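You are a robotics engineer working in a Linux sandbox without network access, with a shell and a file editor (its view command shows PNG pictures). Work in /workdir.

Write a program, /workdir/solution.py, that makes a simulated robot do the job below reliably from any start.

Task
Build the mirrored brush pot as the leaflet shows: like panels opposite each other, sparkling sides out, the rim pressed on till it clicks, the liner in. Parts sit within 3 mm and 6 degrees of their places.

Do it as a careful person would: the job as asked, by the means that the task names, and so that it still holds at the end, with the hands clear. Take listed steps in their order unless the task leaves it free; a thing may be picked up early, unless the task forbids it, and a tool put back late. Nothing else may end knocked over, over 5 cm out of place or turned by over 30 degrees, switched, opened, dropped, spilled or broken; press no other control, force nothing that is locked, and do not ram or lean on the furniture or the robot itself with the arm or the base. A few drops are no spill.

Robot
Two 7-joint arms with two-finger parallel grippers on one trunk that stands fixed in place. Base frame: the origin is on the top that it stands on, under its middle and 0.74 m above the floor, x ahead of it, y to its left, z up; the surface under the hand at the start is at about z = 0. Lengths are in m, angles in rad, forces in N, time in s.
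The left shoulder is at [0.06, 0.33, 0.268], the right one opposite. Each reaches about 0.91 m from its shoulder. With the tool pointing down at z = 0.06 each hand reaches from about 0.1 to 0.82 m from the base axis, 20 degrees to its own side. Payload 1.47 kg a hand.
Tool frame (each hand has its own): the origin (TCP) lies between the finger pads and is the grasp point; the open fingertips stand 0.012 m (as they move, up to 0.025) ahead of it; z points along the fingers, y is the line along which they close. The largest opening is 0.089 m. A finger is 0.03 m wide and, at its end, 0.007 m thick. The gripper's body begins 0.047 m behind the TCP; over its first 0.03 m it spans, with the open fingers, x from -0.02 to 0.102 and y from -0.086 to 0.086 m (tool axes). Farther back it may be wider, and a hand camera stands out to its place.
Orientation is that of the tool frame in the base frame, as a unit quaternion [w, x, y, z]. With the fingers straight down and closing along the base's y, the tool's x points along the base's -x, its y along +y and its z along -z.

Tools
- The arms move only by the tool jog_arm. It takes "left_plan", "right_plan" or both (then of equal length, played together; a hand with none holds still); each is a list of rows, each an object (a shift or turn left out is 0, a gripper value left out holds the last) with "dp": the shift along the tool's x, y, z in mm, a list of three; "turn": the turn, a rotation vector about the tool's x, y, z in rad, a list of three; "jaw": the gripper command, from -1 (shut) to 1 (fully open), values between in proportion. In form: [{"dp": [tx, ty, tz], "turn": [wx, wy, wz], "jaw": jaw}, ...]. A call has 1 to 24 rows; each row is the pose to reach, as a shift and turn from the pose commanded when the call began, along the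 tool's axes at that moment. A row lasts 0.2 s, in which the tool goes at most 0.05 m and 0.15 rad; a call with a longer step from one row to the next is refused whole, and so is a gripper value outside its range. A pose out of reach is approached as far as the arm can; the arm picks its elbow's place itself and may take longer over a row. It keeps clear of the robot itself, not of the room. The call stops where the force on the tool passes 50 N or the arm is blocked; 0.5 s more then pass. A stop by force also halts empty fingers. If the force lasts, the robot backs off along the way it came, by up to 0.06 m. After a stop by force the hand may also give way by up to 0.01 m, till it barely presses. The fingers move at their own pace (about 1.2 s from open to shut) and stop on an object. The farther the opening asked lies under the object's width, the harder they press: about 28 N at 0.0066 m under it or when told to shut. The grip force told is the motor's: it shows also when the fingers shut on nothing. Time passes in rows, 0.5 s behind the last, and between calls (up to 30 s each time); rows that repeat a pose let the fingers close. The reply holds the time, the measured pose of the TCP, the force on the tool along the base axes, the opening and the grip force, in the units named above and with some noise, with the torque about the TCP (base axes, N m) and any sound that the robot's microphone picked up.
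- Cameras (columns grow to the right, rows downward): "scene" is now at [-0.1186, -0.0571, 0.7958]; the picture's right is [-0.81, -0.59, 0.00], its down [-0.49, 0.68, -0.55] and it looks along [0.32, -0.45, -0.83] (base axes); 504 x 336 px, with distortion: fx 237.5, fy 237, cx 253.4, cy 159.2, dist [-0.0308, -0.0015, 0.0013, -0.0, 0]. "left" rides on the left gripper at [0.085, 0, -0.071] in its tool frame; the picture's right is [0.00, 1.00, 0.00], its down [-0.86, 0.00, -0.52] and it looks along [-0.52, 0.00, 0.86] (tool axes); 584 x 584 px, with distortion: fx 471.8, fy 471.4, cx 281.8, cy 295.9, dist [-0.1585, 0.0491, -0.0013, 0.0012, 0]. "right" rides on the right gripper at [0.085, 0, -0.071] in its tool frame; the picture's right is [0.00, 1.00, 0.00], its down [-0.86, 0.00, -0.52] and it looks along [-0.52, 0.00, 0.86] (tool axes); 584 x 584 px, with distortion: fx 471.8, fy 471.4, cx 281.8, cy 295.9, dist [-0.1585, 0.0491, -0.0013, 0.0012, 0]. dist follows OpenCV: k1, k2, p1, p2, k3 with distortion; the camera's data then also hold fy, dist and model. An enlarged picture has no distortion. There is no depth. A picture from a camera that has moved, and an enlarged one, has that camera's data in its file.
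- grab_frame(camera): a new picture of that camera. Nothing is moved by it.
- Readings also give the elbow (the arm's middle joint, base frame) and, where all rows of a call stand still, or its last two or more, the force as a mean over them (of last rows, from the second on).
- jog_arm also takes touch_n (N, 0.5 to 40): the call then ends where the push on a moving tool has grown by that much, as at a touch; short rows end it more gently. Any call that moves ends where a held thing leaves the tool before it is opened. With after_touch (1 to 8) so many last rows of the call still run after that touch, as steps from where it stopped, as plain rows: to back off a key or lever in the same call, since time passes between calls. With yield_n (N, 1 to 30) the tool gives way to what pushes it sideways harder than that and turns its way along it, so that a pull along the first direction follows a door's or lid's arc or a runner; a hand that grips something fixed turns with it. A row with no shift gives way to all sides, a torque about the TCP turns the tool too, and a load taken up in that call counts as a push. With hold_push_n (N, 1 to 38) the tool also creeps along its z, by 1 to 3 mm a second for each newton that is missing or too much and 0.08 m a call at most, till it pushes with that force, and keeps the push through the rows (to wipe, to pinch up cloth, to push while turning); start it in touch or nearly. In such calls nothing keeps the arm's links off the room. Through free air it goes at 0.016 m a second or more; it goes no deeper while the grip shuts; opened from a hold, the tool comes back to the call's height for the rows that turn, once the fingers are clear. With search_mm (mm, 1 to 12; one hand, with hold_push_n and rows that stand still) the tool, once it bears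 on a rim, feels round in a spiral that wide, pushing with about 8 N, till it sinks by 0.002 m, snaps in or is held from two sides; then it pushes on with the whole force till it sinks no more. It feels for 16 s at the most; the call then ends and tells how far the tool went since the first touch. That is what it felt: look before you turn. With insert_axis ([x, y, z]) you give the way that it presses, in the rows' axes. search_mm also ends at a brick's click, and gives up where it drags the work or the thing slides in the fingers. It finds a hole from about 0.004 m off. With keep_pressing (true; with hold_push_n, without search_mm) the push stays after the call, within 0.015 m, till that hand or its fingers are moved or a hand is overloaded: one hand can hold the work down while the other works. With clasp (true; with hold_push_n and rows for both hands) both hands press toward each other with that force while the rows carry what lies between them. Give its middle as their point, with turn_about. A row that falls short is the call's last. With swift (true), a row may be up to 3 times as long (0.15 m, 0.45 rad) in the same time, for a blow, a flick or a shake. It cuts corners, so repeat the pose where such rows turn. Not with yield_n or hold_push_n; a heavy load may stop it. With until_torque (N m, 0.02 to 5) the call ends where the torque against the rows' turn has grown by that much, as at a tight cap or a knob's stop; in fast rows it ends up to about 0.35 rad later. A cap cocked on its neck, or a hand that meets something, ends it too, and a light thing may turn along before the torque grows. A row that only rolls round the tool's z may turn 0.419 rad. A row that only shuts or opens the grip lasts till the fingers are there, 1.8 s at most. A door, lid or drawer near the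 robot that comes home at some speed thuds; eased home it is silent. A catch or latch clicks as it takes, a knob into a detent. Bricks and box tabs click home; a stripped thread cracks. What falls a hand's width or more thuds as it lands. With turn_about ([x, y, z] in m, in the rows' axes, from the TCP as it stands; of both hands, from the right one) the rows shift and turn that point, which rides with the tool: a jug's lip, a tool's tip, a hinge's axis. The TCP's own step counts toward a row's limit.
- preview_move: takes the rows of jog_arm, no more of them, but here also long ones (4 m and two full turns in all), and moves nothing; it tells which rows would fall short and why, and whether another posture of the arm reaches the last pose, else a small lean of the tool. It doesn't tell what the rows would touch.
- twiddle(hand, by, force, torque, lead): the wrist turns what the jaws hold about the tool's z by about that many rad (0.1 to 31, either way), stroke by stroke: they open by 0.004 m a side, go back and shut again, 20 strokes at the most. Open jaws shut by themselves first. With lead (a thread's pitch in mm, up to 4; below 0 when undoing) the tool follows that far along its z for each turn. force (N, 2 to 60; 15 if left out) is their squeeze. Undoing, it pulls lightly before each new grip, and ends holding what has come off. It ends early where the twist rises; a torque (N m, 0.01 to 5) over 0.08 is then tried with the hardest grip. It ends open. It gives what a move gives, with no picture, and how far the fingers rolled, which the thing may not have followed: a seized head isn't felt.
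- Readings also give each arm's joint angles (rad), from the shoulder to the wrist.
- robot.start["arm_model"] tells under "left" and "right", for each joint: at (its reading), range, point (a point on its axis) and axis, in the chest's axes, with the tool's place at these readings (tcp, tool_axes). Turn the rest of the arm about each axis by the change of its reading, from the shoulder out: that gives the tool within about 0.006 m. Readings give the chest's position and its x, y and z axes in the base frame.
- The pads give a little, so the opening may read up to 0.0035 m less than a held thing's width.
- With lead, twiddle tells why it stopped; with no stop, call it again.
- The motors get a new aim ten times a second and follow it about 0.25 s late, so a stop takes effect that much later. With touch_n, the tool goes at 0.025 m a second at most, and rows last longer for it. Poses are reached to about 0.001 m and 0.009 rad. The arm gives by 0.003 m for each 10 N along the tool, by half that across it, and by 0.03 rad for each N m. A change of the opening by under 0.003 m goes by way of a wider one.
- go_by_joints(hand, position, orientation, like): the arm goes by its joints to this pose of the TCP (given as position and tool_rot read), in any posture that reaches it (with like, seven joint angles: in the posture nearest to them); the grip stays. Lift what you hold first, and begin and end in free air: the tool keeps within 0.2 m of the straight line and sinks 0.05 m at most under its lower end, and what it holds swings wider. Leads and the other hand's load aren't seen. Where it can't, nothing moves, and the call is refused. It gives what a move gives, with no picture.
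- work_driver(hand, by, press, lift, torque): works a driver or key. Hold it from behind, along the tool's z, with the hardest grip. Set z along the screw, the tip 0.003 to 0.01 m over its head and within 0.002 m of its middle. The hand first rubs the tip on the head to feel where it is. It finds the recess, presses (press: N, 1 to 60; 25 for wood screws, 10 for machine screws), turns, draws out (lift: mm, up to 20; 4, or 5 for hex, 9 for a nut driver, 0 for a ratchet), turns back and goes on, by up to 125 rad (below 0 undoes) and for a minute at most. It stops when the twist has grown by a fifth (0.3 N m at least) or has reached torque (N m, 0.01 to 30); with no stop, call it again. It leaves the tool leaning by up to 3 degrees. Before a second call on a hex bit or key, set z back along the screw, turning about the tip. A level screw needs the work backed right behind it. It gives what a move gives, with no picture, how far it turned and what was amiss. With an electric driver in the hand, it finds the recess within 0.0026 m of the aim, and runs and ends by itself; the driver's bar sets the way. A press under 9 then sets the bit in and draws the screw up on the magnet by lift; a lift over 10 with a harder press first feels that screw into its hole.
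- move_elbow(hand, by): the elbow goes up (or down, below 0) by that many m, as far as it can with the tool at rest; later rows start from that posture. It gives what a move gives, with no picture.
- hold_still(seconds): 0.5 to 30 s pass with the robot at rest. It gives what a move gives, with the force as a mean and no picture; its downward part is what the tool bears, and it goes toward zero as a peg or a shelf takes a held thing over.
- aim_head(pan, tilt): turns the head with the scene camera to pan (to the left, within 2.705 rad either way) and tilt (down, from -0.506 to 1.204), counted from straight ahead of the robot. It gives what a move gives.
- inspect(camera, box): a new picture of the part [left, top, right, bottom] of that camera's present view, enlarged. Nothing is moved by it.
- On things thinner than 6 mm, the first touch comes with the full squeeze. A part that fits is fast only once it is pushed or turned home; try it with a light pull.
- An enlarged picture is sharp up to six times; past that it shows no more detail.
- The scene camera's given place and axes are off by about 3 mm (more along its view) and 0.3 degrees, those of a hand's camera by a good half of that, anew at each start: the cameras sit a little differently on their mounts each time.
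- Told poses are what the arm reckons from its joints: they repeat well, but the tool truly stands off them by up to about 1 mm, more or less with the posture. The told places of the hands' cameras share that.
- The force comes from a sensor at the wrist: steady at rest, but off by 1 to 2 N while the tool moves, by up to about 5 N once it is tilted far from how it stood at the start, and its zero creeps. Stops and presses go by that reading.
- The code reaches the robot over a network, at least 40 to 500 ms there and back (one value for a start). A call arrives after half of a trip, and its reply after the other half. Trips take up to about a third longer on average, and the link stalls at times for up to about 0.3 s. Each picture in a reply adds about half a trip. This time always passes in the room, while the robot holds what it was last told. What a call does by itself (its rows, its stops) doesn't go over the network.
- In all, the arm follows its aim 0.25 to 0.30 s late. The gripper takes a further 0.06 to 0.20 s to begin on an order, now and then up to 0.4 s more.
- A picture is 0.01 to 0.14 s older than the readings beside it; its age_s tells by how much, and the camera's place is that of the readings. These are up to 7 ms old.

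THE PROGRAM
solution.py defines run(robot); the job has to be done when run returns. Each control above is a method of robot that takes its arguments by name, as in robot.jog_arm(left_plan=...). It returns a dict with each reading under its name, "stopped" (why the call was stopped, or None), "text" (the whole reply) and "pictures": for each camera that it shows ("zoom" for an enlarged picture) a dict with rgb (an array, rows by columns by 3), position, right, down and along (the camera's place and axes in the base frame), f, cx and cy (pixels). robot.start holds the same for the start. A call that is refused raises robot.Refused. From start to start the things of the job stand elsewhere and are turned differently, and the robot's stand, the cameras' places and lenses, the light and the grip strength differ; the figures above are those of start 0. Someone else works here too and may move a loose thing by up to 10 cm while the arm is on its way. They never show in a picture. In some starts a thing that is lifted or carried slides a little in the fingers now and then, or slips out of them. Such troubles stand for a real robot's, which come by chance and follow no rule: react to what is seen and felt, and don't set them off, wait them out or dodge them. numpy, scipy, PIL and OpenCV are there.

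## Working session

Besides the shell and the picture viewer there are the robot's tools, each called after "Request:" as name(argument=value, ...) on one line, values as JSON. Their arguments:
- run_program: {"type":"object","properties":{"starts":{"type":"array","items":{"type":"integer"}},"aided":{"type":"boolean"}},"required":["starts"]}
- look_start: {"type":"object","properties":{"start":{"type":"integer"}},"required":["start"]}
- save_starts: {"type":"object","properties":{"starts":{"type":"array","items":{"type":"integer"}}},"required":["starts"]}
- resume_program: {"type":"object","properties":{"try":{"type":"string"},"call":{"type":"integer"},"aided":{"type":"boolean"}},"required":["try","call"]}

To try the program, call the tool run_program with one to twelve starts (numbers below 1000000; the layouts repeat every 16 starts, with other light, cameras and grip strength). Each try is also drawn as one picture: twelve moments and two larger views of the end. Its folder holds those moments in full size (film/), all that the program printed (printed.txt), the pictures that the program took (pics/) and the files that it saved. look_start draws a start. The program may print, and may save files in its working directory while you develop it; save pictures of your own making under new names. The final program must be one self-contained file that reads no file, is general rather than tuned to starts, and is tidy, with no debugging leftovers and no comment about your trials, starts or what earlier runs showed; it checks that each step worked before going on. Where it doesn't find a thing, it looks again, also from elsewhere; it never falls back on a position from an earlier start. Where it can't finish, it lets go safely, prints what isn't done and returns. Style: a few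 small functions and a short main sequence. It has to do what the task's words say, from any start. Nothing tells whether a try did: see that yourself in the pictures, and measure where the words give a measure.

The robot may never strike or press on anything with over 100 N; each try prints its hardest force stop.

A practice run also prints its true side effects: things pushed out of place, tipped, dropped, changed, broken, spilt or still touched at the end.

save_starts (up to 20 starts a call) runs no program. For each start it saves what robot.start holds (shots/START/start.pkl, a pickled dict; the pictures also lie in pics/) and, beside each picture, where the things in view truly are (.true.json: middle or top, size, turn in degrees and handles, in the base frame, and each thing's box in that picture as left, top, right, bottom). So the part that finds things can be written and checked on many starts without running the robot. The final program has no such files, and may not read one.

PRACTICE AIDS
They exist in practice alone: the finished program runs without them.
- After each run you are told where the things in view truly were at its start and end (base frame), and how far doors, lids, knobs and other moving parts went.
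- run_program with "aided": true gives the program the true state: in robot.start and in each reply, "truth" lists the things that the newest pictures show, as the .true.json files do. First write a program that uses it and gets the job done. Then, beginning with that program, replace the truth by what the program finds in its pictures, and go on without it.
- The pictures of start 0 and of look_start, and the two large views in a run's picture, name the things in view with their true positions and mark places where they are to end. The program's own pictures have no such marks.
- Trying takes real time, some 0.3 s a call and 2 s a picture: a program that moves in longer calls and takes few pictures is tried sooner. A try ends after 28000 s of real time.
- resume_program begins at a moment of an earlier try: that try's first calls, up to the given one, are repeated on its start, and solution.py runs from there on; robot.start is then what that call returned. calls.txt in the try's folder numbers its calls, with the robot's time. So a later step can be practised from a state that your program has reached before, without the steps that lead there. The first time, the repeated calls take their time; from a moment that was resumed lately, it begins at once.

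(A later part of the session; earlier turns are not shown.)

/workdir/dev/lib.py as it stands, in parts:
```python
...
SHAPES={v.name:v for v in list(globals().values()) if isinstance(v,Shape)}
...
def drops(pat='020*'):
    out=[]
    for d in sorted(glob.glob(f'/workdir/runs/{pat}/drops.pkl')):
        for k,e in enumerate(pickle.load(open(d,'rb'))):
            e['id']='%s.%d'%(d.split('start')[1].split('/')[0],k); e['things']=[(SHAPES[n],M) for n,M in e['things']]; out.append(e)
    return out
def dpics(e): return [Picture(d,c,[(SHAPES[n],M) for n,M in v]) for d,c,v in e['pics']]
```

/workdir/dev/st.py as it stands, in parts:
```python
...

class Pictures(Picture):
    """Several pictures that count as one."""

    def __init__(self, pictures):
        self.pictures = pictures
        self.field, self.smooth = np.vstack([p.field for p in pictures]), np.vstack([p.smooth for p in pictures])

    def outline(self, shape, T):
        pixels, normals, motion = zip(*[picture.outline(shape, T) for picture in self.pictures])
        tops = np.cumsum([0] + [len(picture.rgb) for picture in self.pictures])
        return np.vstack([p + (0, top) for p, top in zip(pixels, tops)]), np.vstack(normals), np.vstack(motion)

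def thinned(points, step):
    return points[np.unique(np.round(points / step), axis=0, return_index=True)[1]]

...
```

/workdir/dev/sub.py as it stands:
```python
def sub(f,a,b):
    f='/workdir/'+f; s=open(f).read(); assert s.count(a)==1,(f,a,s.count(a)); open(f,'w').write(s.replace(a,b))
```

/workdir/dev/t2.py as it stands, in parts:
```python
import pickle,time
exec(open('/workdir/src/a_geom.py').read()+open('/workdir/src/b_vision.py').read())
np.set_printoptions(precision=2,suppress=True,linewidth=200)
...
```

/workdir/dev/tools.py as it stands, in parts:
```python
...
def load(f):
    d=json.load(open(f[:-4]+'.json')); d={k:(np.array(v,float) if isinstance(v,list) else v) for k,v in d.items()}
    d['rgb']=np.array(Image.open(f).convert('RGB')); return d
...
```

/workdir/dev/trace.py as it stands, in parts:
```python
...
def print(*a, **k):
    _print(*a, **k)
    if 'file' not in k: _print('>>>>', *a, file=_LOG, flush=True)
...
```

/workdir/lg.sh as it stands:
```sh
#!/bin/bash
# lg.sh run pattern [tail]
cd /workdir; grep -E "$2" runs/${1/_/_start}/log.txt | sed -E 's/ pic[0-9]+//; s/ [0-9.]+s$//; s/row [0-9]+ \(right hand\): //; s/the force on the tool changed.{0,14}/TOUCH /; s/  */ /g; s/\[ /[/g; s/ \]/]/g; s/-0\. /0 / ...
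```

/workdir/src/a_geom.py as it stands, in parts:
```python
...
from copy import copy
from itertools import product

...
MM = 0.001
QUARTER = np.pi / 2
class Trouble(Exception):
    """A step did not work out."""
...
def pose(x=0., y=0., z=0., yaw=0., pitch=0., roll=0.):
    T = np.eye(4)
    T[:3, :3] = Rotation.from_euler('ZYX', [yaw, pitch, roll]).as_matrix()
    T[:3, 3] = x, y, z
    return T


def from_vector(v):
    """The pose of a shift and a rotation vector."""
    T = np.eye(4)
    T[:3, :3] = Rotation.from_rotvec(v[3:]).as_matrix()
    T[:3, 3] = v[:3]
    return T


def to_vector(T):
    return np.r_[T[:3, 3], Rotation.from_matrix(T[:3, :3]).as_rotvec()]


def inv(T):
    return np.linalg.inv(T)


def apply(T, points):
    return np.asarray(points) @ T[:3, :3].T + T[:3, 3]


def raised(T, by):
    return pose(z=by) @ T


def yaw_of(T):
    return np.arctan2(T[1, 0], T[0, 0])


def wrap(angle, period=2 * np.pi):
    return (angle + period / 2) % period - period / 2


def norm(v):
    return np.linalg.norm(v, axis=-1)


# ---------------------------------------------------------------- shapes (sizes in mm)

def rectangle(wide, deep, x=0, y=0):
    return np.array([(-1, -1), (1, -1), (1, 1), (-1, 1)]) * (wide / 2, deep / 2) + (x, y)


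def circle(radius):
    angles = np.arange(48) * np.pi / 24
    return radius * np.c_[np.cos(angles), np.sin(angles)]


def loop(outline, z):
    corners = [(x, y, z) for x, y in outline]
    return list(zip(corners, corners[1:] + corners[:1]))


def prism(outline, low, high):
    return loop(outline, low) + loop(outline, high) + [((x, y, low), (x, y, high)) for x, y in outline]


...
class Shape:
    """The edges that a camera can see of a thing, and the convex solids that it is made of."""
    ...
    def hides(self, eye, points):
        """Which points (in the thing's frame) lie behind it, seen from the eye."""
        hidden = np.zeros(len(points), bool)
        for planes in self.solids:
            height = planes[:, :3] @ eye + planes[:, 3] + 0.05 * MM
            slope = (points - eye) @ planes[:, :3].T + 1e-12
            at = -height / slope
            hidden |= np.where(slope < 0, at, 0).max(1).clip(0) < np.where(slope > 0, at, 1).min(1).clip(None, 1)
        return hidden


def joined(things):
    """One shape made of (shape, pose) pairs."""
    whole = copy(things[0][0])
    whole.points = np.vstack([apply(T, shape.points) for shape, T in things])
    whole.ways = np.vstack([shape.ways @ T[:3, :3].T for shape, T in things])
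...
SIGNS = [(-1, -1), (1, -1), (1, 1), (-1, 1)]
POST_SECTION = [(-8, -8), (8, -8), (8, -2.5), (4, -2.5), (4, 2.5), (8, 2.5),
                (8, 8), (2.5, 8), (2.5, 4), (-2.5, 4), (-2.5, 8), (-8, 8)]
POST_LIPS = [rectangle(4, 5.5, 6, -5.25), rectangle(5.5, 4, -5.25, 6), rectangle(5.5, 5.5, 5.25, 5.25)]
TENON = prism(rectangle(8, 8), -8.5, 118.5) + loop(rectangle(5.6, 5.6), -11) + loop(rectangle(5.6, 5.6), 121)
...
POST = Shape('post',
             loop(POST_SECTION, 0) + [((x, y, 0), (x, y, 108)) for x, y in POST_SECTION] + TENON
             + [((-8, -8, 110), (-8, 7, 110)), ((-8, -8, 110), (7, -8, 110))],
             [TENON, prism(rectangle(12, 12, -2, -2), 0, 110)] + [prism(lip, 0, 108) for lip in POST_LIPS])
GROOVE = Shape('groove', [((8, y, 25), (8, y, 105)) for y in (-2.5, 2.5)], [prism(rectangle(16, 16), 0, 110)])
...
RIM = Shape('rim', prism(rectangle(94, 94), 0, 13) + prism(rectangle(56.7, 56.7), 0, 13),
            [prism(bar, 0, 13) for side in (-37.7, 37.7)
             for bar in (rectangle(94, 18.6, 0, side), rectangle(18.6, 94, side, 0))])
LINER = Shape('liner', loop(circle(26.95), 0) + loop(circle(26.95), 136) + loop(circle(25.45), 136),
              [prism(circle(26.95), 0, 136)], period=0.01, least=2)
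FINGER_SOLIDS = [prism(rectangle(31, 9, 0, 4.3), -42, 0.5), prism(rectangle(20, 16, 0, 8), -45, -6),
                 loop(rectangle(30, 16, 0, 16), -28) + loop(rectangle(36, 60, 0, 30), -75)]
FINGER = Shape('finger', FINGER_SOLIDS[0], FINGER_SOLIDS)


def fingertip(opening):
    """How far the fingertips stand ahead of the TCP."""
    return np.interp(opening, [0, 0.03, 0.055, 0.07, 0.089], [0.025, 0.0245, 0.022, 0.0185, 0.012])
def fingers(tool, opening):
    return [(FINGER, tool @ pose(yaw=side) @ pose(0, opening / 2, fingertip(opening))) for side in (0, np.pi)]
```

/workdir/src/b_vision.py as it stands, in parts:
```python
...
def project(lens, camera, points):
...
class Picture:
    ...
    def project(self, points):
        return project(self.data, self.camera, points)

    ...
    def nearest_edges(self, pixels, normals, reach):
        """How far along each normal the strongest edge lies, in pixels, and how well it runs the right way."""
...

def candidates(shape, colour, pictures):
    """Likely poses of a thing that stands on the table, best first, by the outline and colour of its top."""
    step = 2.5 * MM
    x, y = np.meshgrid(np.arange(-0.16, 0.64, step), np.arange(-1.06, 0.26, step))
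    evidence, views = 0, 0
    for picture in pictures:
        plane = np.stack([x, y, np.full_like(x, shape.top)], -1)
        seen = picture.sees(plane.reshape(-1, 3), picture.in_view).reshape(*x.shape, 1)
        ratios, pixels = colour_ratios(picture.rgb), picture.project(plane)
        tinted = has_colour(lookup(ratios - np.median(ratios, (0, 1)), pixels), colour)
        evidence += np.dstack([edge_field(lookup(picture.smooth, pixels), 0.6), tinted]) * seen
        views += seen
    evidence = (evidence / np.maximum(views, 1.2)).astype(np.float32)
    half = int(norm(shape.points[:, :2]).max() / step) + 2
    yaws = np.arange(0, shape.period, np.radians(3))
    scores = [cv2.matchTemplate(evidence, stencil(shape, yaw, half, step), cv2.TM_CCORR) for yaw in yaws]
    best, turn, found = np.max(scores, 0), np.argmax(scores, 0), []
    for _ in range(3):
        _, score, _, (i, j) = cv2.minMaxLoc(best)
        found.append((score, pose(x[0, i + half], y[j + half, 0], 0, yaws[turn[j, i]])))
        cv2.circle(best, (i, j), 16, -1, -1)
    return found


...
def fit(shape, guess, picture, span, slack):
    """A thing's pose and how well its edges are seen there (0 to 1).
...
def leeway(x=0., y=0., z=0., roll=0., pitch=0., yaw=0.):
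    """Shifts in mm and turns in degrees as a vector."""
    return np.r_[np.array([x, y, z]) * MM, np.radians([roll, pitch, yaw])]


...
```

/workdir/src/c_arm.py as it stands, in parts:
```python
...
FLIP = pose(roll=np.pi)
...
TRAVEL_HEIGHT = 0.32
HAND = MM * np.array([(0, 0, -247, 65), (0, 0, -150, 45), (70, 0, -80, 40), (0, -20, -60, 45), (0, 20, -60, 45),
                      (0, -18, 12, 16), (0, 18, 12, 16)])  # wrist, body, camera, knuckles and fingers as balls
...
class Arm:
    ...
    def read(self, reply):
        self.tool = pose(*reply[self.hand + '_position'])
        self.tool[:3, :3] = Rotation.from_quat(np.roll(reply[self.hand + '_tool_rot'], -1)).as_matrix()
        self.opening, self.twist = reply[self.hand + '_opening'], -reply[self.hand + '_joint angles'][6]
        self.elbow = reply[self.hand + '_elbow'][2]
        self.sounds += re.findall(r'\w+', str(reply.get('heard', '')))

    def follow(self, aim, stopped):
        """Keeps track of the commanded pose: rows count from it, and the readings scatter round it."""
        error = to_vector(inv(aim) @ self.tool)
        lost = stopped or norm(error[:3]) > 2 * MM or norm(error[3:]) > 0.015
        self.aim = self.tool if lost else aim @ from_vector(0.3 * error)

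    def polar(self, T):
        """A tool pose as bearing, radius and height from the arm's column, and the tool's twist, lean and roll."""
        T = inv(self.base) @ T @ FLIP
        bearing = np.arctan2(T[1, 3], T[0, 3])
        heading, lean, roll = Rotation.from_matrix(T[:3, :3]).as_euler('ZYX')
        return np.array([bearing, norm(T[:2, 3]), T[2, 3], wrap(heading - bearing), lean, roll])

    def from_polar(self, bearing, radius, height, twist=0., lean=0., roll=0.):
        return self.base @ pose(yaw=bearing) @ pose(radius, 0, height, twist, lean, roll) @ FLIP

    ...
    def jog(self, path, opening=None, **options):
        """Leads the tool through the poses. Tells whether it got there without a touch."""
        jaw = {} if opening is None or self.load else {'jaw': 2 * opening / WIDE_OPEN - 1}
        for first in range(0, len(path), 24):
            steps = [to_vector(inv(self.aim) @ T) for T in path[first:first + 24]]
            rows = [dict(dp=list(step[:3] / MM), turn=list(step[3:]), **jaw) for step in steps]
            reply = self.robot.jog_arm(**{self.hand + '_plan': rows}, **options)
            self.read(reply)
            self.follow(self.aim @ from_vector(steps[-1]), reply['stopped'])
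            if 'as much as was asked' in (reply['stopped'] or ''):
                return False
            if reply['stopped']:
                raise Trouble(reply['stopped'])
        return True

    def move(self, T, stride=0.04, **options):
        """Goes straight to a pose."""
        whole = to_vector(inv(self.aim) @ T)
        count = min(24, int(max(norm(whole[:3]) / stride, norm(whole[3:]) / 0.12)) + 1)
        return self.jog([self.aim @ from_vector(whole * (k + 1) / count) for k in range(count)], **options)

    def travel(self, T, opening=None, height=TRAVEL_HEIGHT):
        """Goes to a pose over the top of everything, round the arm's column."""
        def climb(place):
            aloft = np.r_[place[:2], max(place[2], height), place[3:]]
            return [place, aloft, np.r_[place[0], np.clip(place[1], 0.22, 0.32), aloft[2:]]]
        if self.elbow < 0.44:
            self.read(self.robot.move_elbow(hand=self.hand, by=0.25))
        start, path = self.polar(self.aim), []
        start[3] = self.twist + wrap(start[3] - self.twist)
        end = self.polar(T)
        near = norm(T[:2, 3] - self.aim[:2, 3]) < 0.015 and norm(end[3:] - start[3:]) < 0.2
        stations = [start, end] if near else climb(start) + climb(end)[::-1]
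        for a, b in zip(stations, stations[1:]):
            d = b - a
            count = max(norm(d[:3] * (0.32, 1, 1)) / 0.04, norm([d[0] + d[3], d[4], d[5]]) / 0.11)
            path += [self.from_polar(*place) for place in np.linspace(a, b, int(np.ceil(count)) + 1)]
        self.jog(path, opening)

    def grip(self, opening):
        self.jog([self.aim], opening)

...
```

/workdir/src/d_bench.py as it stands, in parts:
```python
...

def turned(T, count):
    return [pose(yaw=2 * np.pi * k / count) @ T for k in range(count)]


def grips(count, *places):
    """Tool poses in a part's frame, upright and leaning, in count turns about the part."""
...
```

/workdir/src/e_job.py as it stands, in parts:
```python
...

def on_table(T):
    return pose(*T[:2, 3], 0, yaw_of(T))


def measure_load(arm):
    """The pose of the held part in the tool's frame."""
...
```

View /tmp/v.png

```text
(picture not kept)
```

```bash
cd /workdir; for s in 49 52 53 54 56 58 60; do echo $s $(./lg.sh 019_$s 'heard' | cut -c1-130); done; ./lg.sh 019_58 '^[0-9>]' 500 | grep -B2 -A4 'early stop' | cut -c1-120; ./lg.sh 019_60 '^[0-9>]|locate<insert' 500 | grep -B3 'early stop' | cut -c1-130; ./lg.sh 019_60 'measure_load.* (panel|liner)' 500 | awk 'NR%5==0' | cut -c1-150
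```

```text
49 192 t511 insert<add [242.7 -224.7 160.8] F [1.5 0.8 -0.1] o19.3 g28 q7 2.01 TOUCH ard=snap
52 197 t459 insert<add [287.2 -386.5 160.5] F [-2.8 0.1 -0.5] o18.7 g28 q7 0.51 TOUCH ard=snap
53 215 t525 insert<add [226 -437.5 164] F [-2.3 -2.5 -1.1] o18.8 g28 q7 0.10 TOUCH ard=snap
54 187 t470 insert<add [271.6 -387.5 162] F [1.3 0.5 0] o18.8 g28 q7 -0.86 TOUCH ard=snap
56 200 t466 insert<add [250.8 -484.8 162] F [2.1 0.3 -1.7] o18.9 g28 q7 -0.47 TOUCH ard=snap
58 195 t445 insert<add [295.8 -477.3 166] F [3.8 0.1 0.4] o18.7 g28 q7 -1.10 TOUCH ard=snap 196 t446 move<insert [291.8 -478.8 188.1] F [0.8 -1.1 -0.3] o18.7 g28 q7 -1.15 heard=pop 201 t453 insert<add [295.5 -477.1 166.5] F [-0.1 -1.6 0.9] o19.1 g28 q7 -1.10 TOUCH ard=snap
60 217 t503 insert<add [300.1 -432.7 167.7] F [-1.8 -1 -1] o18.8 g25 q7 -1.68 TOUCH ard=snap
194 t442 move<insert [294.7 -478.5 179.1] F [0.9 -1.8 5.2] o19.1 g28 q7 -1.11 
195 t445 insert<add [295.8 -477.3 166] F [3.8 0.1 0.4] o18.7 g28 q7 -1.10 TOUCH ard=snap
>>>> early stop rim 4
196 t446 move<insert [291.8 -478.8 188.1] F [0.8 -1.1 -0.3] o18.7 g28 q7 -1.15 heard=pop
197 t447 travel<insert [294.6 -479.6 193] F [0.5 -1.1 -0.4] o18.7 g28 q7 -1.13 
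200 t450 move<insert [295.6 -477.1 180.4] F [0.7 -1.3 -0.2] o18.7 g28 q7 -1.12 
201 t453 insert<add [295.5 -477.1 166.5] F [-0.1 -1.6 0.9] o19.1 g28 q7 -1.10 TOUCH ard=snap
 fit#43 locate<insert foot 0.81 [-0.5 -0.4 -0.6 0 -0.1 0.1] ERR [2 -1.8 1.7] yaw -0.6 tilt 0/0.2
103 t243 move<insert [220.5 -412.6 146.3] F [0.1 -0.2 -0.8] o16.0 g24 q7 -0.45 
104 t244 insert<add [220.6 -412.9 144.4] F [0 0.1 0.5] o16.0 g25 q7 -0.45 TOUCH 
>>>> early stop post 13
--
 fit#60 locate<insert foot 0.83 [1 0.7 0 0 0 0.2] ERR [3.2 -0.7 1.4] yaw -0.3 tilt 0/0.3
131 t298 move<insert [273 -474.1 253.2] F [-0.1 -0.3 -0.7] o3.9 g23 q7 -0.52 
132 t306 insert<add [273.5 -475.2 131.8] F [-0.4 -0.1 0.6] o3.9 g23 q7 -0.51 TOUCH 
>>>> early stop mirror panel 4
--
 fit#66 locate<insert foot 0.82 [-0.2 0.1 -0.3 0 0 0] ERR [3 -0.7 1] yaw -0.3 tilt 0/0.3
137 t313 move<insert [271.9 -473.8 251.7] F [-0.3 0 -0.8] o3.9 g23 q7 -0.53 
138 t321 insert<add [272.4 -474.7 131.9] F [0.1 0.1 0.8] o3.9 g22 q7 -0.52 TOUCH 
>>>> early stop mirror panel 5
--
 fit#72 locate<insert foot 0.83 [-0.1 0 0 0 0 0] ERR [2.9 -0.7 1] yaw -0.3 tilt 0/0.3
143 t328 move<insert [274 -473.8 252] F [-0.1 0.1 -0.6] o3.9 g23 q7 -0.53 
144 t336 insert<add [274.1 -474.2 131.7] F [-1.3 -0.3 0.7] o3.9 g23 q7 -0.53 TOUCH 
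>>>> early stop mirror panel 4
--
 fit#123 locate<insert foot 0.74 [0.5 -0.2 -0.6 0 -0.1 -0.1] ERR [2.2 -0.9 1.1] yaw -0.4 tilt 0/0.3
232 t531 move<insert [266.5 -439.1 287.7] F [-0.5 0.4 -1.2] o53.2 g24 q7 -0.50 
233 t534 insert<add [266.2 -439.4 279.3] F [-1.1 0 0.5] o53.2 g24 q7 -0.50 TOUCH 
>>>> early stop liner 120
 fit#59 measure_load<insert panel 0.75 [0.3 0 0.3 -0.1 1 -0] ERR [2.6 0 4.9] yaw -0.4 tilt 2/1.5 SLID [-1.5 -0.5 5.1]
 fit#65 measure_load<insert panel 0.77 [0 0 0 0 0 0] ERR [2.5 -0.6 5.1] yaw -0.4 tilt 1/0.3 SLID [-2.2 -1.1 5.1]
 fit#71 measure_load<insert panel 0.69 [-0.1 0 0 0 0 -0] ERR [2.3 -0.2 4.7] yaw 0.2 tilt 1/0.6 SLID [-2.2 -0.8 4.8]
 fit#77 measure_load<insert panel 0.76 [-0.2 0 1.2 -0.1 1.7 -0] ERR [3.6 -0.3 3.1] yaw 0.1 tilt 1/2.2 SLID [-2.2 -1 4.3]
 fit#86 measure_load<insert panel 0.76 [-0.5 0 0.2 0 0.4 -0] ERR [1.3 -0.8 1.3] yaw -0.1 tilt 1/0.7 SLID [0.9 1.1 1.5]
 fit#95 measure_load<insert panel 0.70 [-0.2 0 0.2 0 0.1 -0] ERR [2.1 -0.9 2] yaw -0.3 tilt 0/0.1 SLID [1.2 -1.8 2.2]
 fit#104 measure_load<insert panel 0.75 [0.3 0 -0.2 0 0.3 0] ERR [0.9 -0.7 0.9] yaw -0.1 tilt 0/0.8 SLID [-0.2 0.8 0.7]
 fit#122 measure_load<insert liner 0.62 [0.1 0.2 -0.1 0.2 -0.1 0] ERR [0.4 -1.1 0.6] yaw -0.1 tilt 1/0.5 SLID [-0.1 -1.1 0.6]
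 fit#128 measure_load<insert liner 0.74 [0 0 0 0 0 -0] ERR [0.6 -0.5 1.5] yaw -0.1 tilt 1/0.4 SLID [-0.4 -0.6 1.5]
```

```bash
cd /workdir && cp -r src /tmp/src_v1 && python3 - <<'E'
exec(open('/workdir/dev/sub.py').read())
A='src/a_geom.py'
sub(A,"""             loop(POST_SECTION, 0) + [((x, y, 0), (x, y, 108)) for x, y in POST_SECTION] + TENON
             + [((-8, -8, 110), (-8, 7, 110)), ((-8, -8, 110), (7, -8, 110))],
             [TENON, prism(rectangle(12, 12, -2, -2), 0, 110)] + [prism(lip, 0, 108) for lip in POST_LIPS])""",
"""             [((x, y, 2), (x, y, 108)) for x, y in POST_SECTION] + loop(POST_CORE, 0) + loop(POST_CORE, 110) + TENON,
             [TENON, prism(POST_CORE, 0, 110)] + [prism(lip, 2, 108) for lip in POST_LIPS])""")
sub(A,"POST_LIPS = [","POST_CORE = rectangle(12, 12, -2, -2)\nPOST_LIPS = [")
sub(A,"""        return hidden

""","""        return hidden

    def distance(self, points):
        \"\"\"About how far each point lies outside the thing.\"\"\"
        return np.min([(points @ planes[:, :3].T + planes[:, 3]).max(-1) for planes in self.solids], 0)

""")
sub(A,"LINER = Shape(","""RIM_SOCKETS = Shape('sockets', [edge for i, j in SIGNS for edge in loop(rectangle(8.8, 8.8, 36 * i, 36 * j), 0)],
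                    [prism(rectangle(94, 94), 0, 13)], least=8)
LINER_MOUTH = Shape('mouth', loop(circle(25.45), 136), [prism(circle(26.95), 0, 136)], least=2)
LINER = Shape(""")
sub(A,"""FINGER = Shape('finger', FINGER_SOLIDS[0], FINGER_SOLIDS)
""","""FINGER = Shape('finger', FINGER_SOLIDS[0], FINGER_SOLIDS)
PALM_SOLIDS = [prism(rectangle(127, 50, 43.5), -100, -47), prism(rectangle(76, 120), -150, -77),
               prism(rectangle(90, 90), -290, -150)]  # camera, gripper body and wrist
PALM = Shape('palm', PALM_SOLIDS[0] + PALM_SOLIDS[1], PALM_SOLIDS)
""")
sub(A,"def raised(T, by):","""def drawn_back(tool, by):
    return tool @ pose(z=-by)


def turned(T, count):
    return [pose(yaw=2 * np.pi * k / count) @ T for k in range(count)]


def on_table(T):
    return pose(*T[:2, 3], 0, yaw_of(T))


def raised(T, by):""")
sub(A,"""    return np.linalg.norm(v, axis=-1)
""","""    return np.linalg.norm(v, axis=-1)


def thinned(points, step):
    return points[np.unique(np.round(points / step), axis=0, return_index=True)[1]]
""")
open(A,'a').write('''

def coarse(shape):
    """The shape with fewer points, for quick tests."""
    shape = copy(shape)
    shape.points = thinned(shape.points, 4 * MM)
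    return shape


@cache
def hand(opening):
    return coarse(joined([(PALM, pose())] + fingers(pose(), opening)))


def clearance(tool, opening, shape):
    """The gap between the hand and a shape, in whose frame the tool's pose is given."""
    return min(hand(opening).distance(apply(inv(tool), shape.points)).min(),
               shape.distance(apply(tool, hand(opening).points)).min())
''')
sub(A,"from itertools","from functools import cache\nfrom itertools")

B='src/b_vision.py'
sub(B,"def candidates(shape","""class Pictures(Picture):
    \"\"\"Several pictures that count as one.\"\"\"

    def __init__(self, pictures):
        self.pictures = pictures
        self.field, self.smooth = np.vstack([p.field for p in pictures]), np.vstack([p.smooth for p in pictures])

    def outline(self, shape, T):
        pixels, normals, motion = zip(*[picture.outline(shape, T) for picture in self.pictures])
        tops = np.cumsum([0] + [len(picture.rgb) for picture in self.pictures])
        return np.vstack([p + (0, top) for p, top in zip(pixels, tops)]), np.vstack(normals), np.vstack(motion)


def candidates(shape""")
open(B,'a').write('''

def showing(mark, T, picture, hidden=0.):
    """How clearly the edges of a mark show at a pose."""
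    pixels, normals, _ = picture.outline(mark, T)
    return picture.nearest_edges(pixels, normals, 2)[1].mean() if len(pixels) > 40 else hidden


# ---------------------------------------------------------------- things that lie anyhow

def edge_cloud(pictures):
    """The points in space that the edges in the first picture stand for, by where the other pictures agree."""
    first, heights = pictures[0], np.arange(-0.006, 0.19, 0.0012)

    def rays(pixels):
        slopes = (pixels - (first.data['cx'], first.data['cy'])) / first.data['f']
        ways = np.c_[slopes, np.ones(len(pixels))] @ first.camera[:3, :3].T
        return first.camera[:3, 3] + (heights - first.camera[2, 3])[:, None, None] * ways / ways[:, 2:]

    def mismatch(detail):
        return cv2.blur(cv2.absdiff(detail, details[0]), (5, 5))[rows, columns].sum(1)

    lights = [np.log(picture.smooth + 40) - np.log(39) for picture in pictures]
    details = [np.uint8(128 + 127 * np.tanh(8 * (light - cv2.GaussianBlur(light, (0, 0), 2.5)))) for light in lights]
    rows, columns = np.nonzero(cv2.Canny(np.uint8(120 * lights[0]), 12, 24))
    size = first.rgb.shape[1::-1]
    corners = np.float32((rectangle(0.6, 0.6) + 0.5) * size)
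    costs = [[mismatch(cv2.warpPerspective(detail, cv2.findHomography(picture.project(plane), corners)[0], size))
              for picture, detail in zip(pictures[1:], details[1:])] for plane in rays(corners)]
    cost = (np.array(costs) / mismatch(np.full_like(details[0], 128)).clip(1)).clip(0, 1).mean(1)
    best = cost.argmin(0)
    rival = np.where(np.abs(heights[:, None] - heights[best]) > 0.008, cost, 1).min(0)
    sure = cost.min(0) < np.minimum(0.6, rival - 0.1)
    return rays(np.c_[columns, rows][sure])[best[sure], np.arange(sure.sum())]


def without_leaflet(cloud):
    """The cloud without its one large sloping plane, if it has any."""
    a, b, c = cloud[np.random.default_rng(0).integers(len(cloud), size=(3, 500))]
    normals = np.cross(b - a, c - a)
    normals /= norm(normals)[:, None] + 1e-12
    on_plane = (np.abs(cloud @ normals.T - (a * normals).sum(1)) < 7 * MM) & (abs(abs(normals[:, 2]) - 0.55) < 0.3)
    leaflet = on_plane[:, on_plane.sum(0).argmax()]
    return cloud[~leaflet] if leaflet.sum() > 400 and norm(cloud[leaflet].std(0)) > 0.055 else cloud


def snuggle(shape, T, cloud):
    """Draws a shape from a rough pose onto a cloud of edge points. Gives the pose and how well it fits there."""
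    own = cKDTree(shape.points)
    for reach in np.geomspace(0.03, 0.003, 14):
        near = apply(inv(T), cloud.data[cloud.query_ball_point(apply(T, (0, 0, shape.top / 2)), 0.085)])
        (gaps, theirs), (offs, mine) = cloud.query(apply(T, shape.points)), own.query(near)
        a, b = np.vstack([shape.points, shape.points[mine]]), np.vstack([apply(inv(T), cloud.data[theirs]), near])
        weight = np.hstack([(1 + (d / reach) ** 2) ** -2 / (len(d) + 1) for d in (gaps, offs)])
        here, there = np.average(a, 0, weight), np.average(b, 0, weight)
        turn = Rotation.align_vectors(b - there + (a - here) / 100, a - here, weight)[0].as_rotvec()
        T = T @ from_vector(np.r_[here + 1.5 * (there - here), 1.5 * turn]) @ pose(*-here)
    beside = abs(shape.distance(near) - 8 * MM) < 4 * MM
    return T, min((gaps < 3 * MM).sum(), (offs < 3 * MM).sum()) - beside.sum()


def likely_poses(shape, cloud):
    """The poses in which a shape fits a cloud of edge points best, at three different places."""
    shape, tree, found = coarse(shape), cKDTree(cloud), []
    middles = thinned(np.array([cloud[near].mean(0) for near in tree.query_ball_point(cloud, 0.07)]), 0.03)
    starts = np.c_[np.resize(middles, (700, 3)), Rotation.random(700, random_state=0).as_rotvec()]
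    tries = [snuggle(shape, from_vector(start) @ pose(z=-shape.top / 2), tree) for start in starts]
    for T, score in sorted(tries, key=lambda result: -result[1]):
        if score > 10 and all(norm(apply(T - other, (0, 0, shape.top / 2))) > 0.02 for other in found):
            found.append(T)
    return found[:3]
''')

C='src/c_arm.py'
s=open(C).read(); i=s.index("    def travel("); j=s.index("    def grip(")
s=s[:i]+'''    def posture(self, T):
        """Rough joint angles for a tool pose, with the elbow high over the table."""
        x, y, _ = apply(inv(self.base) @ T, HAND[0, :3])
        bearing = np.arctan2(y, x)
        *_, sine, cosine = Rotation.from_matrix((pose(yaw=-bearing) @ T @ FLIP)[:3, :3]).as_quat()
        twist = 2 * np.arctan2(sine, cosine)
        first, last = (bearing, wrap(-twist)) if self.hand == 'right' else (-bearing, wrap(twist - np.pi))
        return [first, -1., 0., 2.5, 0., 1.5 - np.arcsin(T[:2, 2] @ (x, y) / np.hypot(x, y) * 0.999), last]

    def swing(self, T):
        """Goes to a pose by the joints, which keeps the elbow from sinking toward the table."""
        rotation = np.roll(Rotation.from_matrix(T[:3, :3]).as_quat(), 1)
        self.follow(T, self.robot.go_by_joints(hand=self.hand, position=list(T[:3, 3]), orientation=list(rotation),
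                                               like=self.posture(T)))

    def travel(self, T, opening=None, height=TRAVEL_HEIGHT):
        """Goes to a pose over the top of everything, round the arm's column."""
        if norm(T[:2, 3] - self.aim[:2, 3]) > 0.015 or norm(to_vector(inv(self.aim) @ T)[3:]) > 0.2:
            if self.aim[2, 3] < height - 0.01:
                self.move(raised(self.aim, height - self.aim[2, 3]))
            aloft = raised(T, max(height - T[2, 3], 0))
            try:
                self.swing(aloft)
            except self.robot.Refused as refusal:
                print('refused', str(refusal)[:150])
                bearing, _, _, twist = (self.polar(self.aim) + self.polar(T))[:4] / 2
                self.swing(self.from_polar(bearing, 0.28, TRAVEL_HEIGHT, twist))
                self.swing(aloft)
        if opening and abs(opening - self.opening) > 2 * MM:
            self.grip(opening)
        self.move(T)

'''+s[j:]
open(C,'w').write(s)
sub(C,"""        self.opening, self.twist = reply[self.hand + '_opening'], -reply[self.hand + '_joint angles'][6]
        self.elbow = reply[self.hand + '_elbow'][2]
""","""        self.opening = reply[self.hand + '_opening']
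""")
sub(C,'''    def follow(self, aim, stopped):
        """Keeps track of the commanded pose: rows count from it, and the readings scatter round it."""
        error = to_vector(inv(aim) @ self.tool)
        lost = stopped or norm(error[:3]) > 2 * MM or norm(error[3:]) > 0.015
        self.aim = self.tool if lost else aim @ from_vector(0.3 * error)
''','''    def follow(self, aim, reply):
        """Keeps track of the commanded pose, from which rows count, and of the load. Tells if nothing was touched."""
        self.read(reply)
        error, stopped = to_vector(inv(aim) @ self.tool), reply['stopped'] or ''
        lost = stopped or norm(error[:3]) > 2 * MM or norm(error[3:]) > 0.015
        self.aim = self.tool if lost else aim @ from_vector(0.3 * error)
        if self.load and ('left the tool' in stopped or self.opening < 1.5 * MM):
            self.load = []
            raise Trouble('it slipped out of the fingers')
        if stopped and 'as much as was asked' not in stopped:
            raise Trouble(stopped)
        return not stopped
''')
sub(C,'''            self.read(reply)
            self.follow(self.aim @ from_vector(steps[-1]), reply['stopped'])
            if 'as much as was asked' in (reply['stopped'] or ''):
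                return False
            if reply['stopped']:
                raise Trouble(reply['stopped'])
''','''            if not self.follow(self.aim @ from_vector(steps[-1]), reply):
                return False
''')
sub('src/d_bench.py','''def turned(T, count):
    return [pose(yaw=2 * np.pi * k / count) @ T for k in range(count)]


''','')
sub('src/e_job.py','''def on_table(T):
    return pose(*T[:2, 3], 0, yaw_of(T))


''','')
E
python3 --version; python3 -c "import scipy;print(scipy.__version__)"
cat > dev/t12.py <<'E'
exec(open('/workdir/dev/lib.py').read())
C=pickle.load(open('/tmp/clouds.pkl','rb'))
N={'post':'grooved','panel':'r panel','rim':'rim','liner':'liner'}
for e in drops():
    S=SHAPES[e['shape']]; c=C[e['id']]; t0=time.time(); K=joined(e['things'])
    c=thinned(c[(K.distance(c)>.001)&(cKDTree(K.points).query(c)[0]>.006)],.003)
    c=c[cKDTree(c).query(c,4)[0][:,3]<.007]; c2=without_leaflet(c)
    P=dpics(e)
    for p in P: p.in_view+=e['things']
    P=Pictures(P[1:]); o=''
    for T in likely_poses(S,c2):
        over=pose(z=S.top,yaw=QUARTER*(S is POST),roll=np.pi)
        T,s=fit(S,T,P,leeway(3,3,3),leeway(3,3,3,4,4,10))
        mid=apply(T,[0,0,{'post':.055,'rim':.009}.get(S.name,S.top/2)])
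        t=min([t for t in e['pics'][0][0]['truth'] if N[S.name] in t['name']],key=lambda t:norm(t['centre']-mid))
        o+=' | %.2f %.0fmm'%(s,norm(mid-t['centre'])*1000)
        if S is RIM: o+=' %.2f %.2f (%d/%d)'%(showing(RIM_SOCKETS,T,P,.5),showing(RIM_SOCKETS,T@over,P,.5),t['tilt'],np.degrees(np.arccos(T[2,2])))
    print(e['id'],S.name,len(c),len(c2),o,'%.0fs'%(time.time()-t0))
E
python3 dev/t12.py
```

```text
Python 3.13.15
1.16.1
48.0 panel 2942 386  | 0.68 1mm | 0.32 117mm | 0.13 93mm 7s
48.1 liner 2018 629  | 0.79 1mm | 0.26 137mm | 0.20 152mm 7s
48.2 panel 2896 1119  | 0.67 2mm | 0.58 2mm | 0.13 107mm 8s
48.3 rim 2780 2780  | 0.73 2mm 0.50 0.36 (18/17) | 0.11 218mm 0.50 0.04 (18/8) 9s
48.4 post 2949 1373  | 0.44 161mm | 0.27 158mm | 0.30 159mm 10s
49.0 panel 2044 1217  | 0.65 1mm | 0.21 291mm | 0.06 193mm 9s
49.1 liner 2538 1298  | 0.28 138mm | 0.65 1mm 9s
49.2 post 3258 1523  | 0.28 4mm | 0.32 12mm | 0.09 200mm 12s
49.3 panel 3671 971  | 0.12 114mm | 0.03 202mm | 0.03 232mm 8s
49.4 rim 2896 1858  | 0.80 2mm 0.66 0.50 (172/172) | 0.05 250mm 0.50 0.04 (172/9) 13s
50.0 rim 2927 824  | 0.79 3mm 0.50 0.70 (180/0) | 0.34 22mm 0.13 0.50 (180/169) | 0.20 130mm 0.83 0.14 (180/89) 10s
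50.1 liner 3883 851  | 0.25 137mm | 0.71 2mm | 0.34 155mm 9s
50.2 panel 3373 1000  | 0.41 4mm | 0.24 25mm | 0.13 144mm 9s
50.3 post 2791 1483  | 0.19 94mm | 0.48 2mm | 0.13 171mm 13s
50.4 panel 2999 1010  | 0.33 59mm | 0.21 71mm | 0.23 109mm 9s
51.0 post 3572 678  | 0.44 4mm | 0.40 16mm | 0.09 238mm 12s
51.1 rim 2310 2310  | 0.85 2mm 0.67 0.50 (180/179) | 0.44 148mm 0.50 0.12 (180/1) | 0.11 353mm 0.50 0.03 (180/4) 14s
51.2 liner 3109 708  | 0.38 137mm | 0.86 2mm | 0.05 257mm 9s
51.3 panel 3036 950  | 0.51 0mm | 0.33 133mm | 0.20 31mm 8s
51.4 panel 3820 959  | 0.52 3mm | 0.51 1mm | 0.30 26mm 10s
52.0 liner 780 780  | 0.66 2mm | 0.03 234mm | 0.03 275mm 11s
52.1 rim 2268 1598  | 0.60 5mm 0.50 0.39 (0/9) | 0.43 223mm 0.50 0.08 (0/17) | 0.09 144mm 0.50 0.08 (0/4) 14s
52.2 post 2493 1051  | 0.26 5mm | 0.18 23mm | 0.11 28mm 12s
52.3 panel 2401 627  | 0.14 126mm | 0.24 90mm | 0.08 114mm 11s
52.4 panel 3337 861  | 0.42 3mm | 0.35 332mm | 0.13 323mm 10s
58.0 post 592 592  | 0.28 108mm | 0.09 113mm | 0.04 178mm 12s
58.1 liner 702 702  | 0.66 1mm | 0.68 136mm | 0.39 347mm 8s
58.2 panel 2089 732  | 0.73 1mm | 0.31 27mm | 0.11 147mm 9s
58.3 panel 1316 438  | 0.72 1mm | 0.10 21mm | 0.03 198mm 9s
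58.4 rim 4236 883  | 0.86 5mm 0.50 0.70 (174/5) | 0.17 142mm 0.18 0.50 (174/91) | 0.15 133mm 0.50 0.23 (174/88) 15s
```

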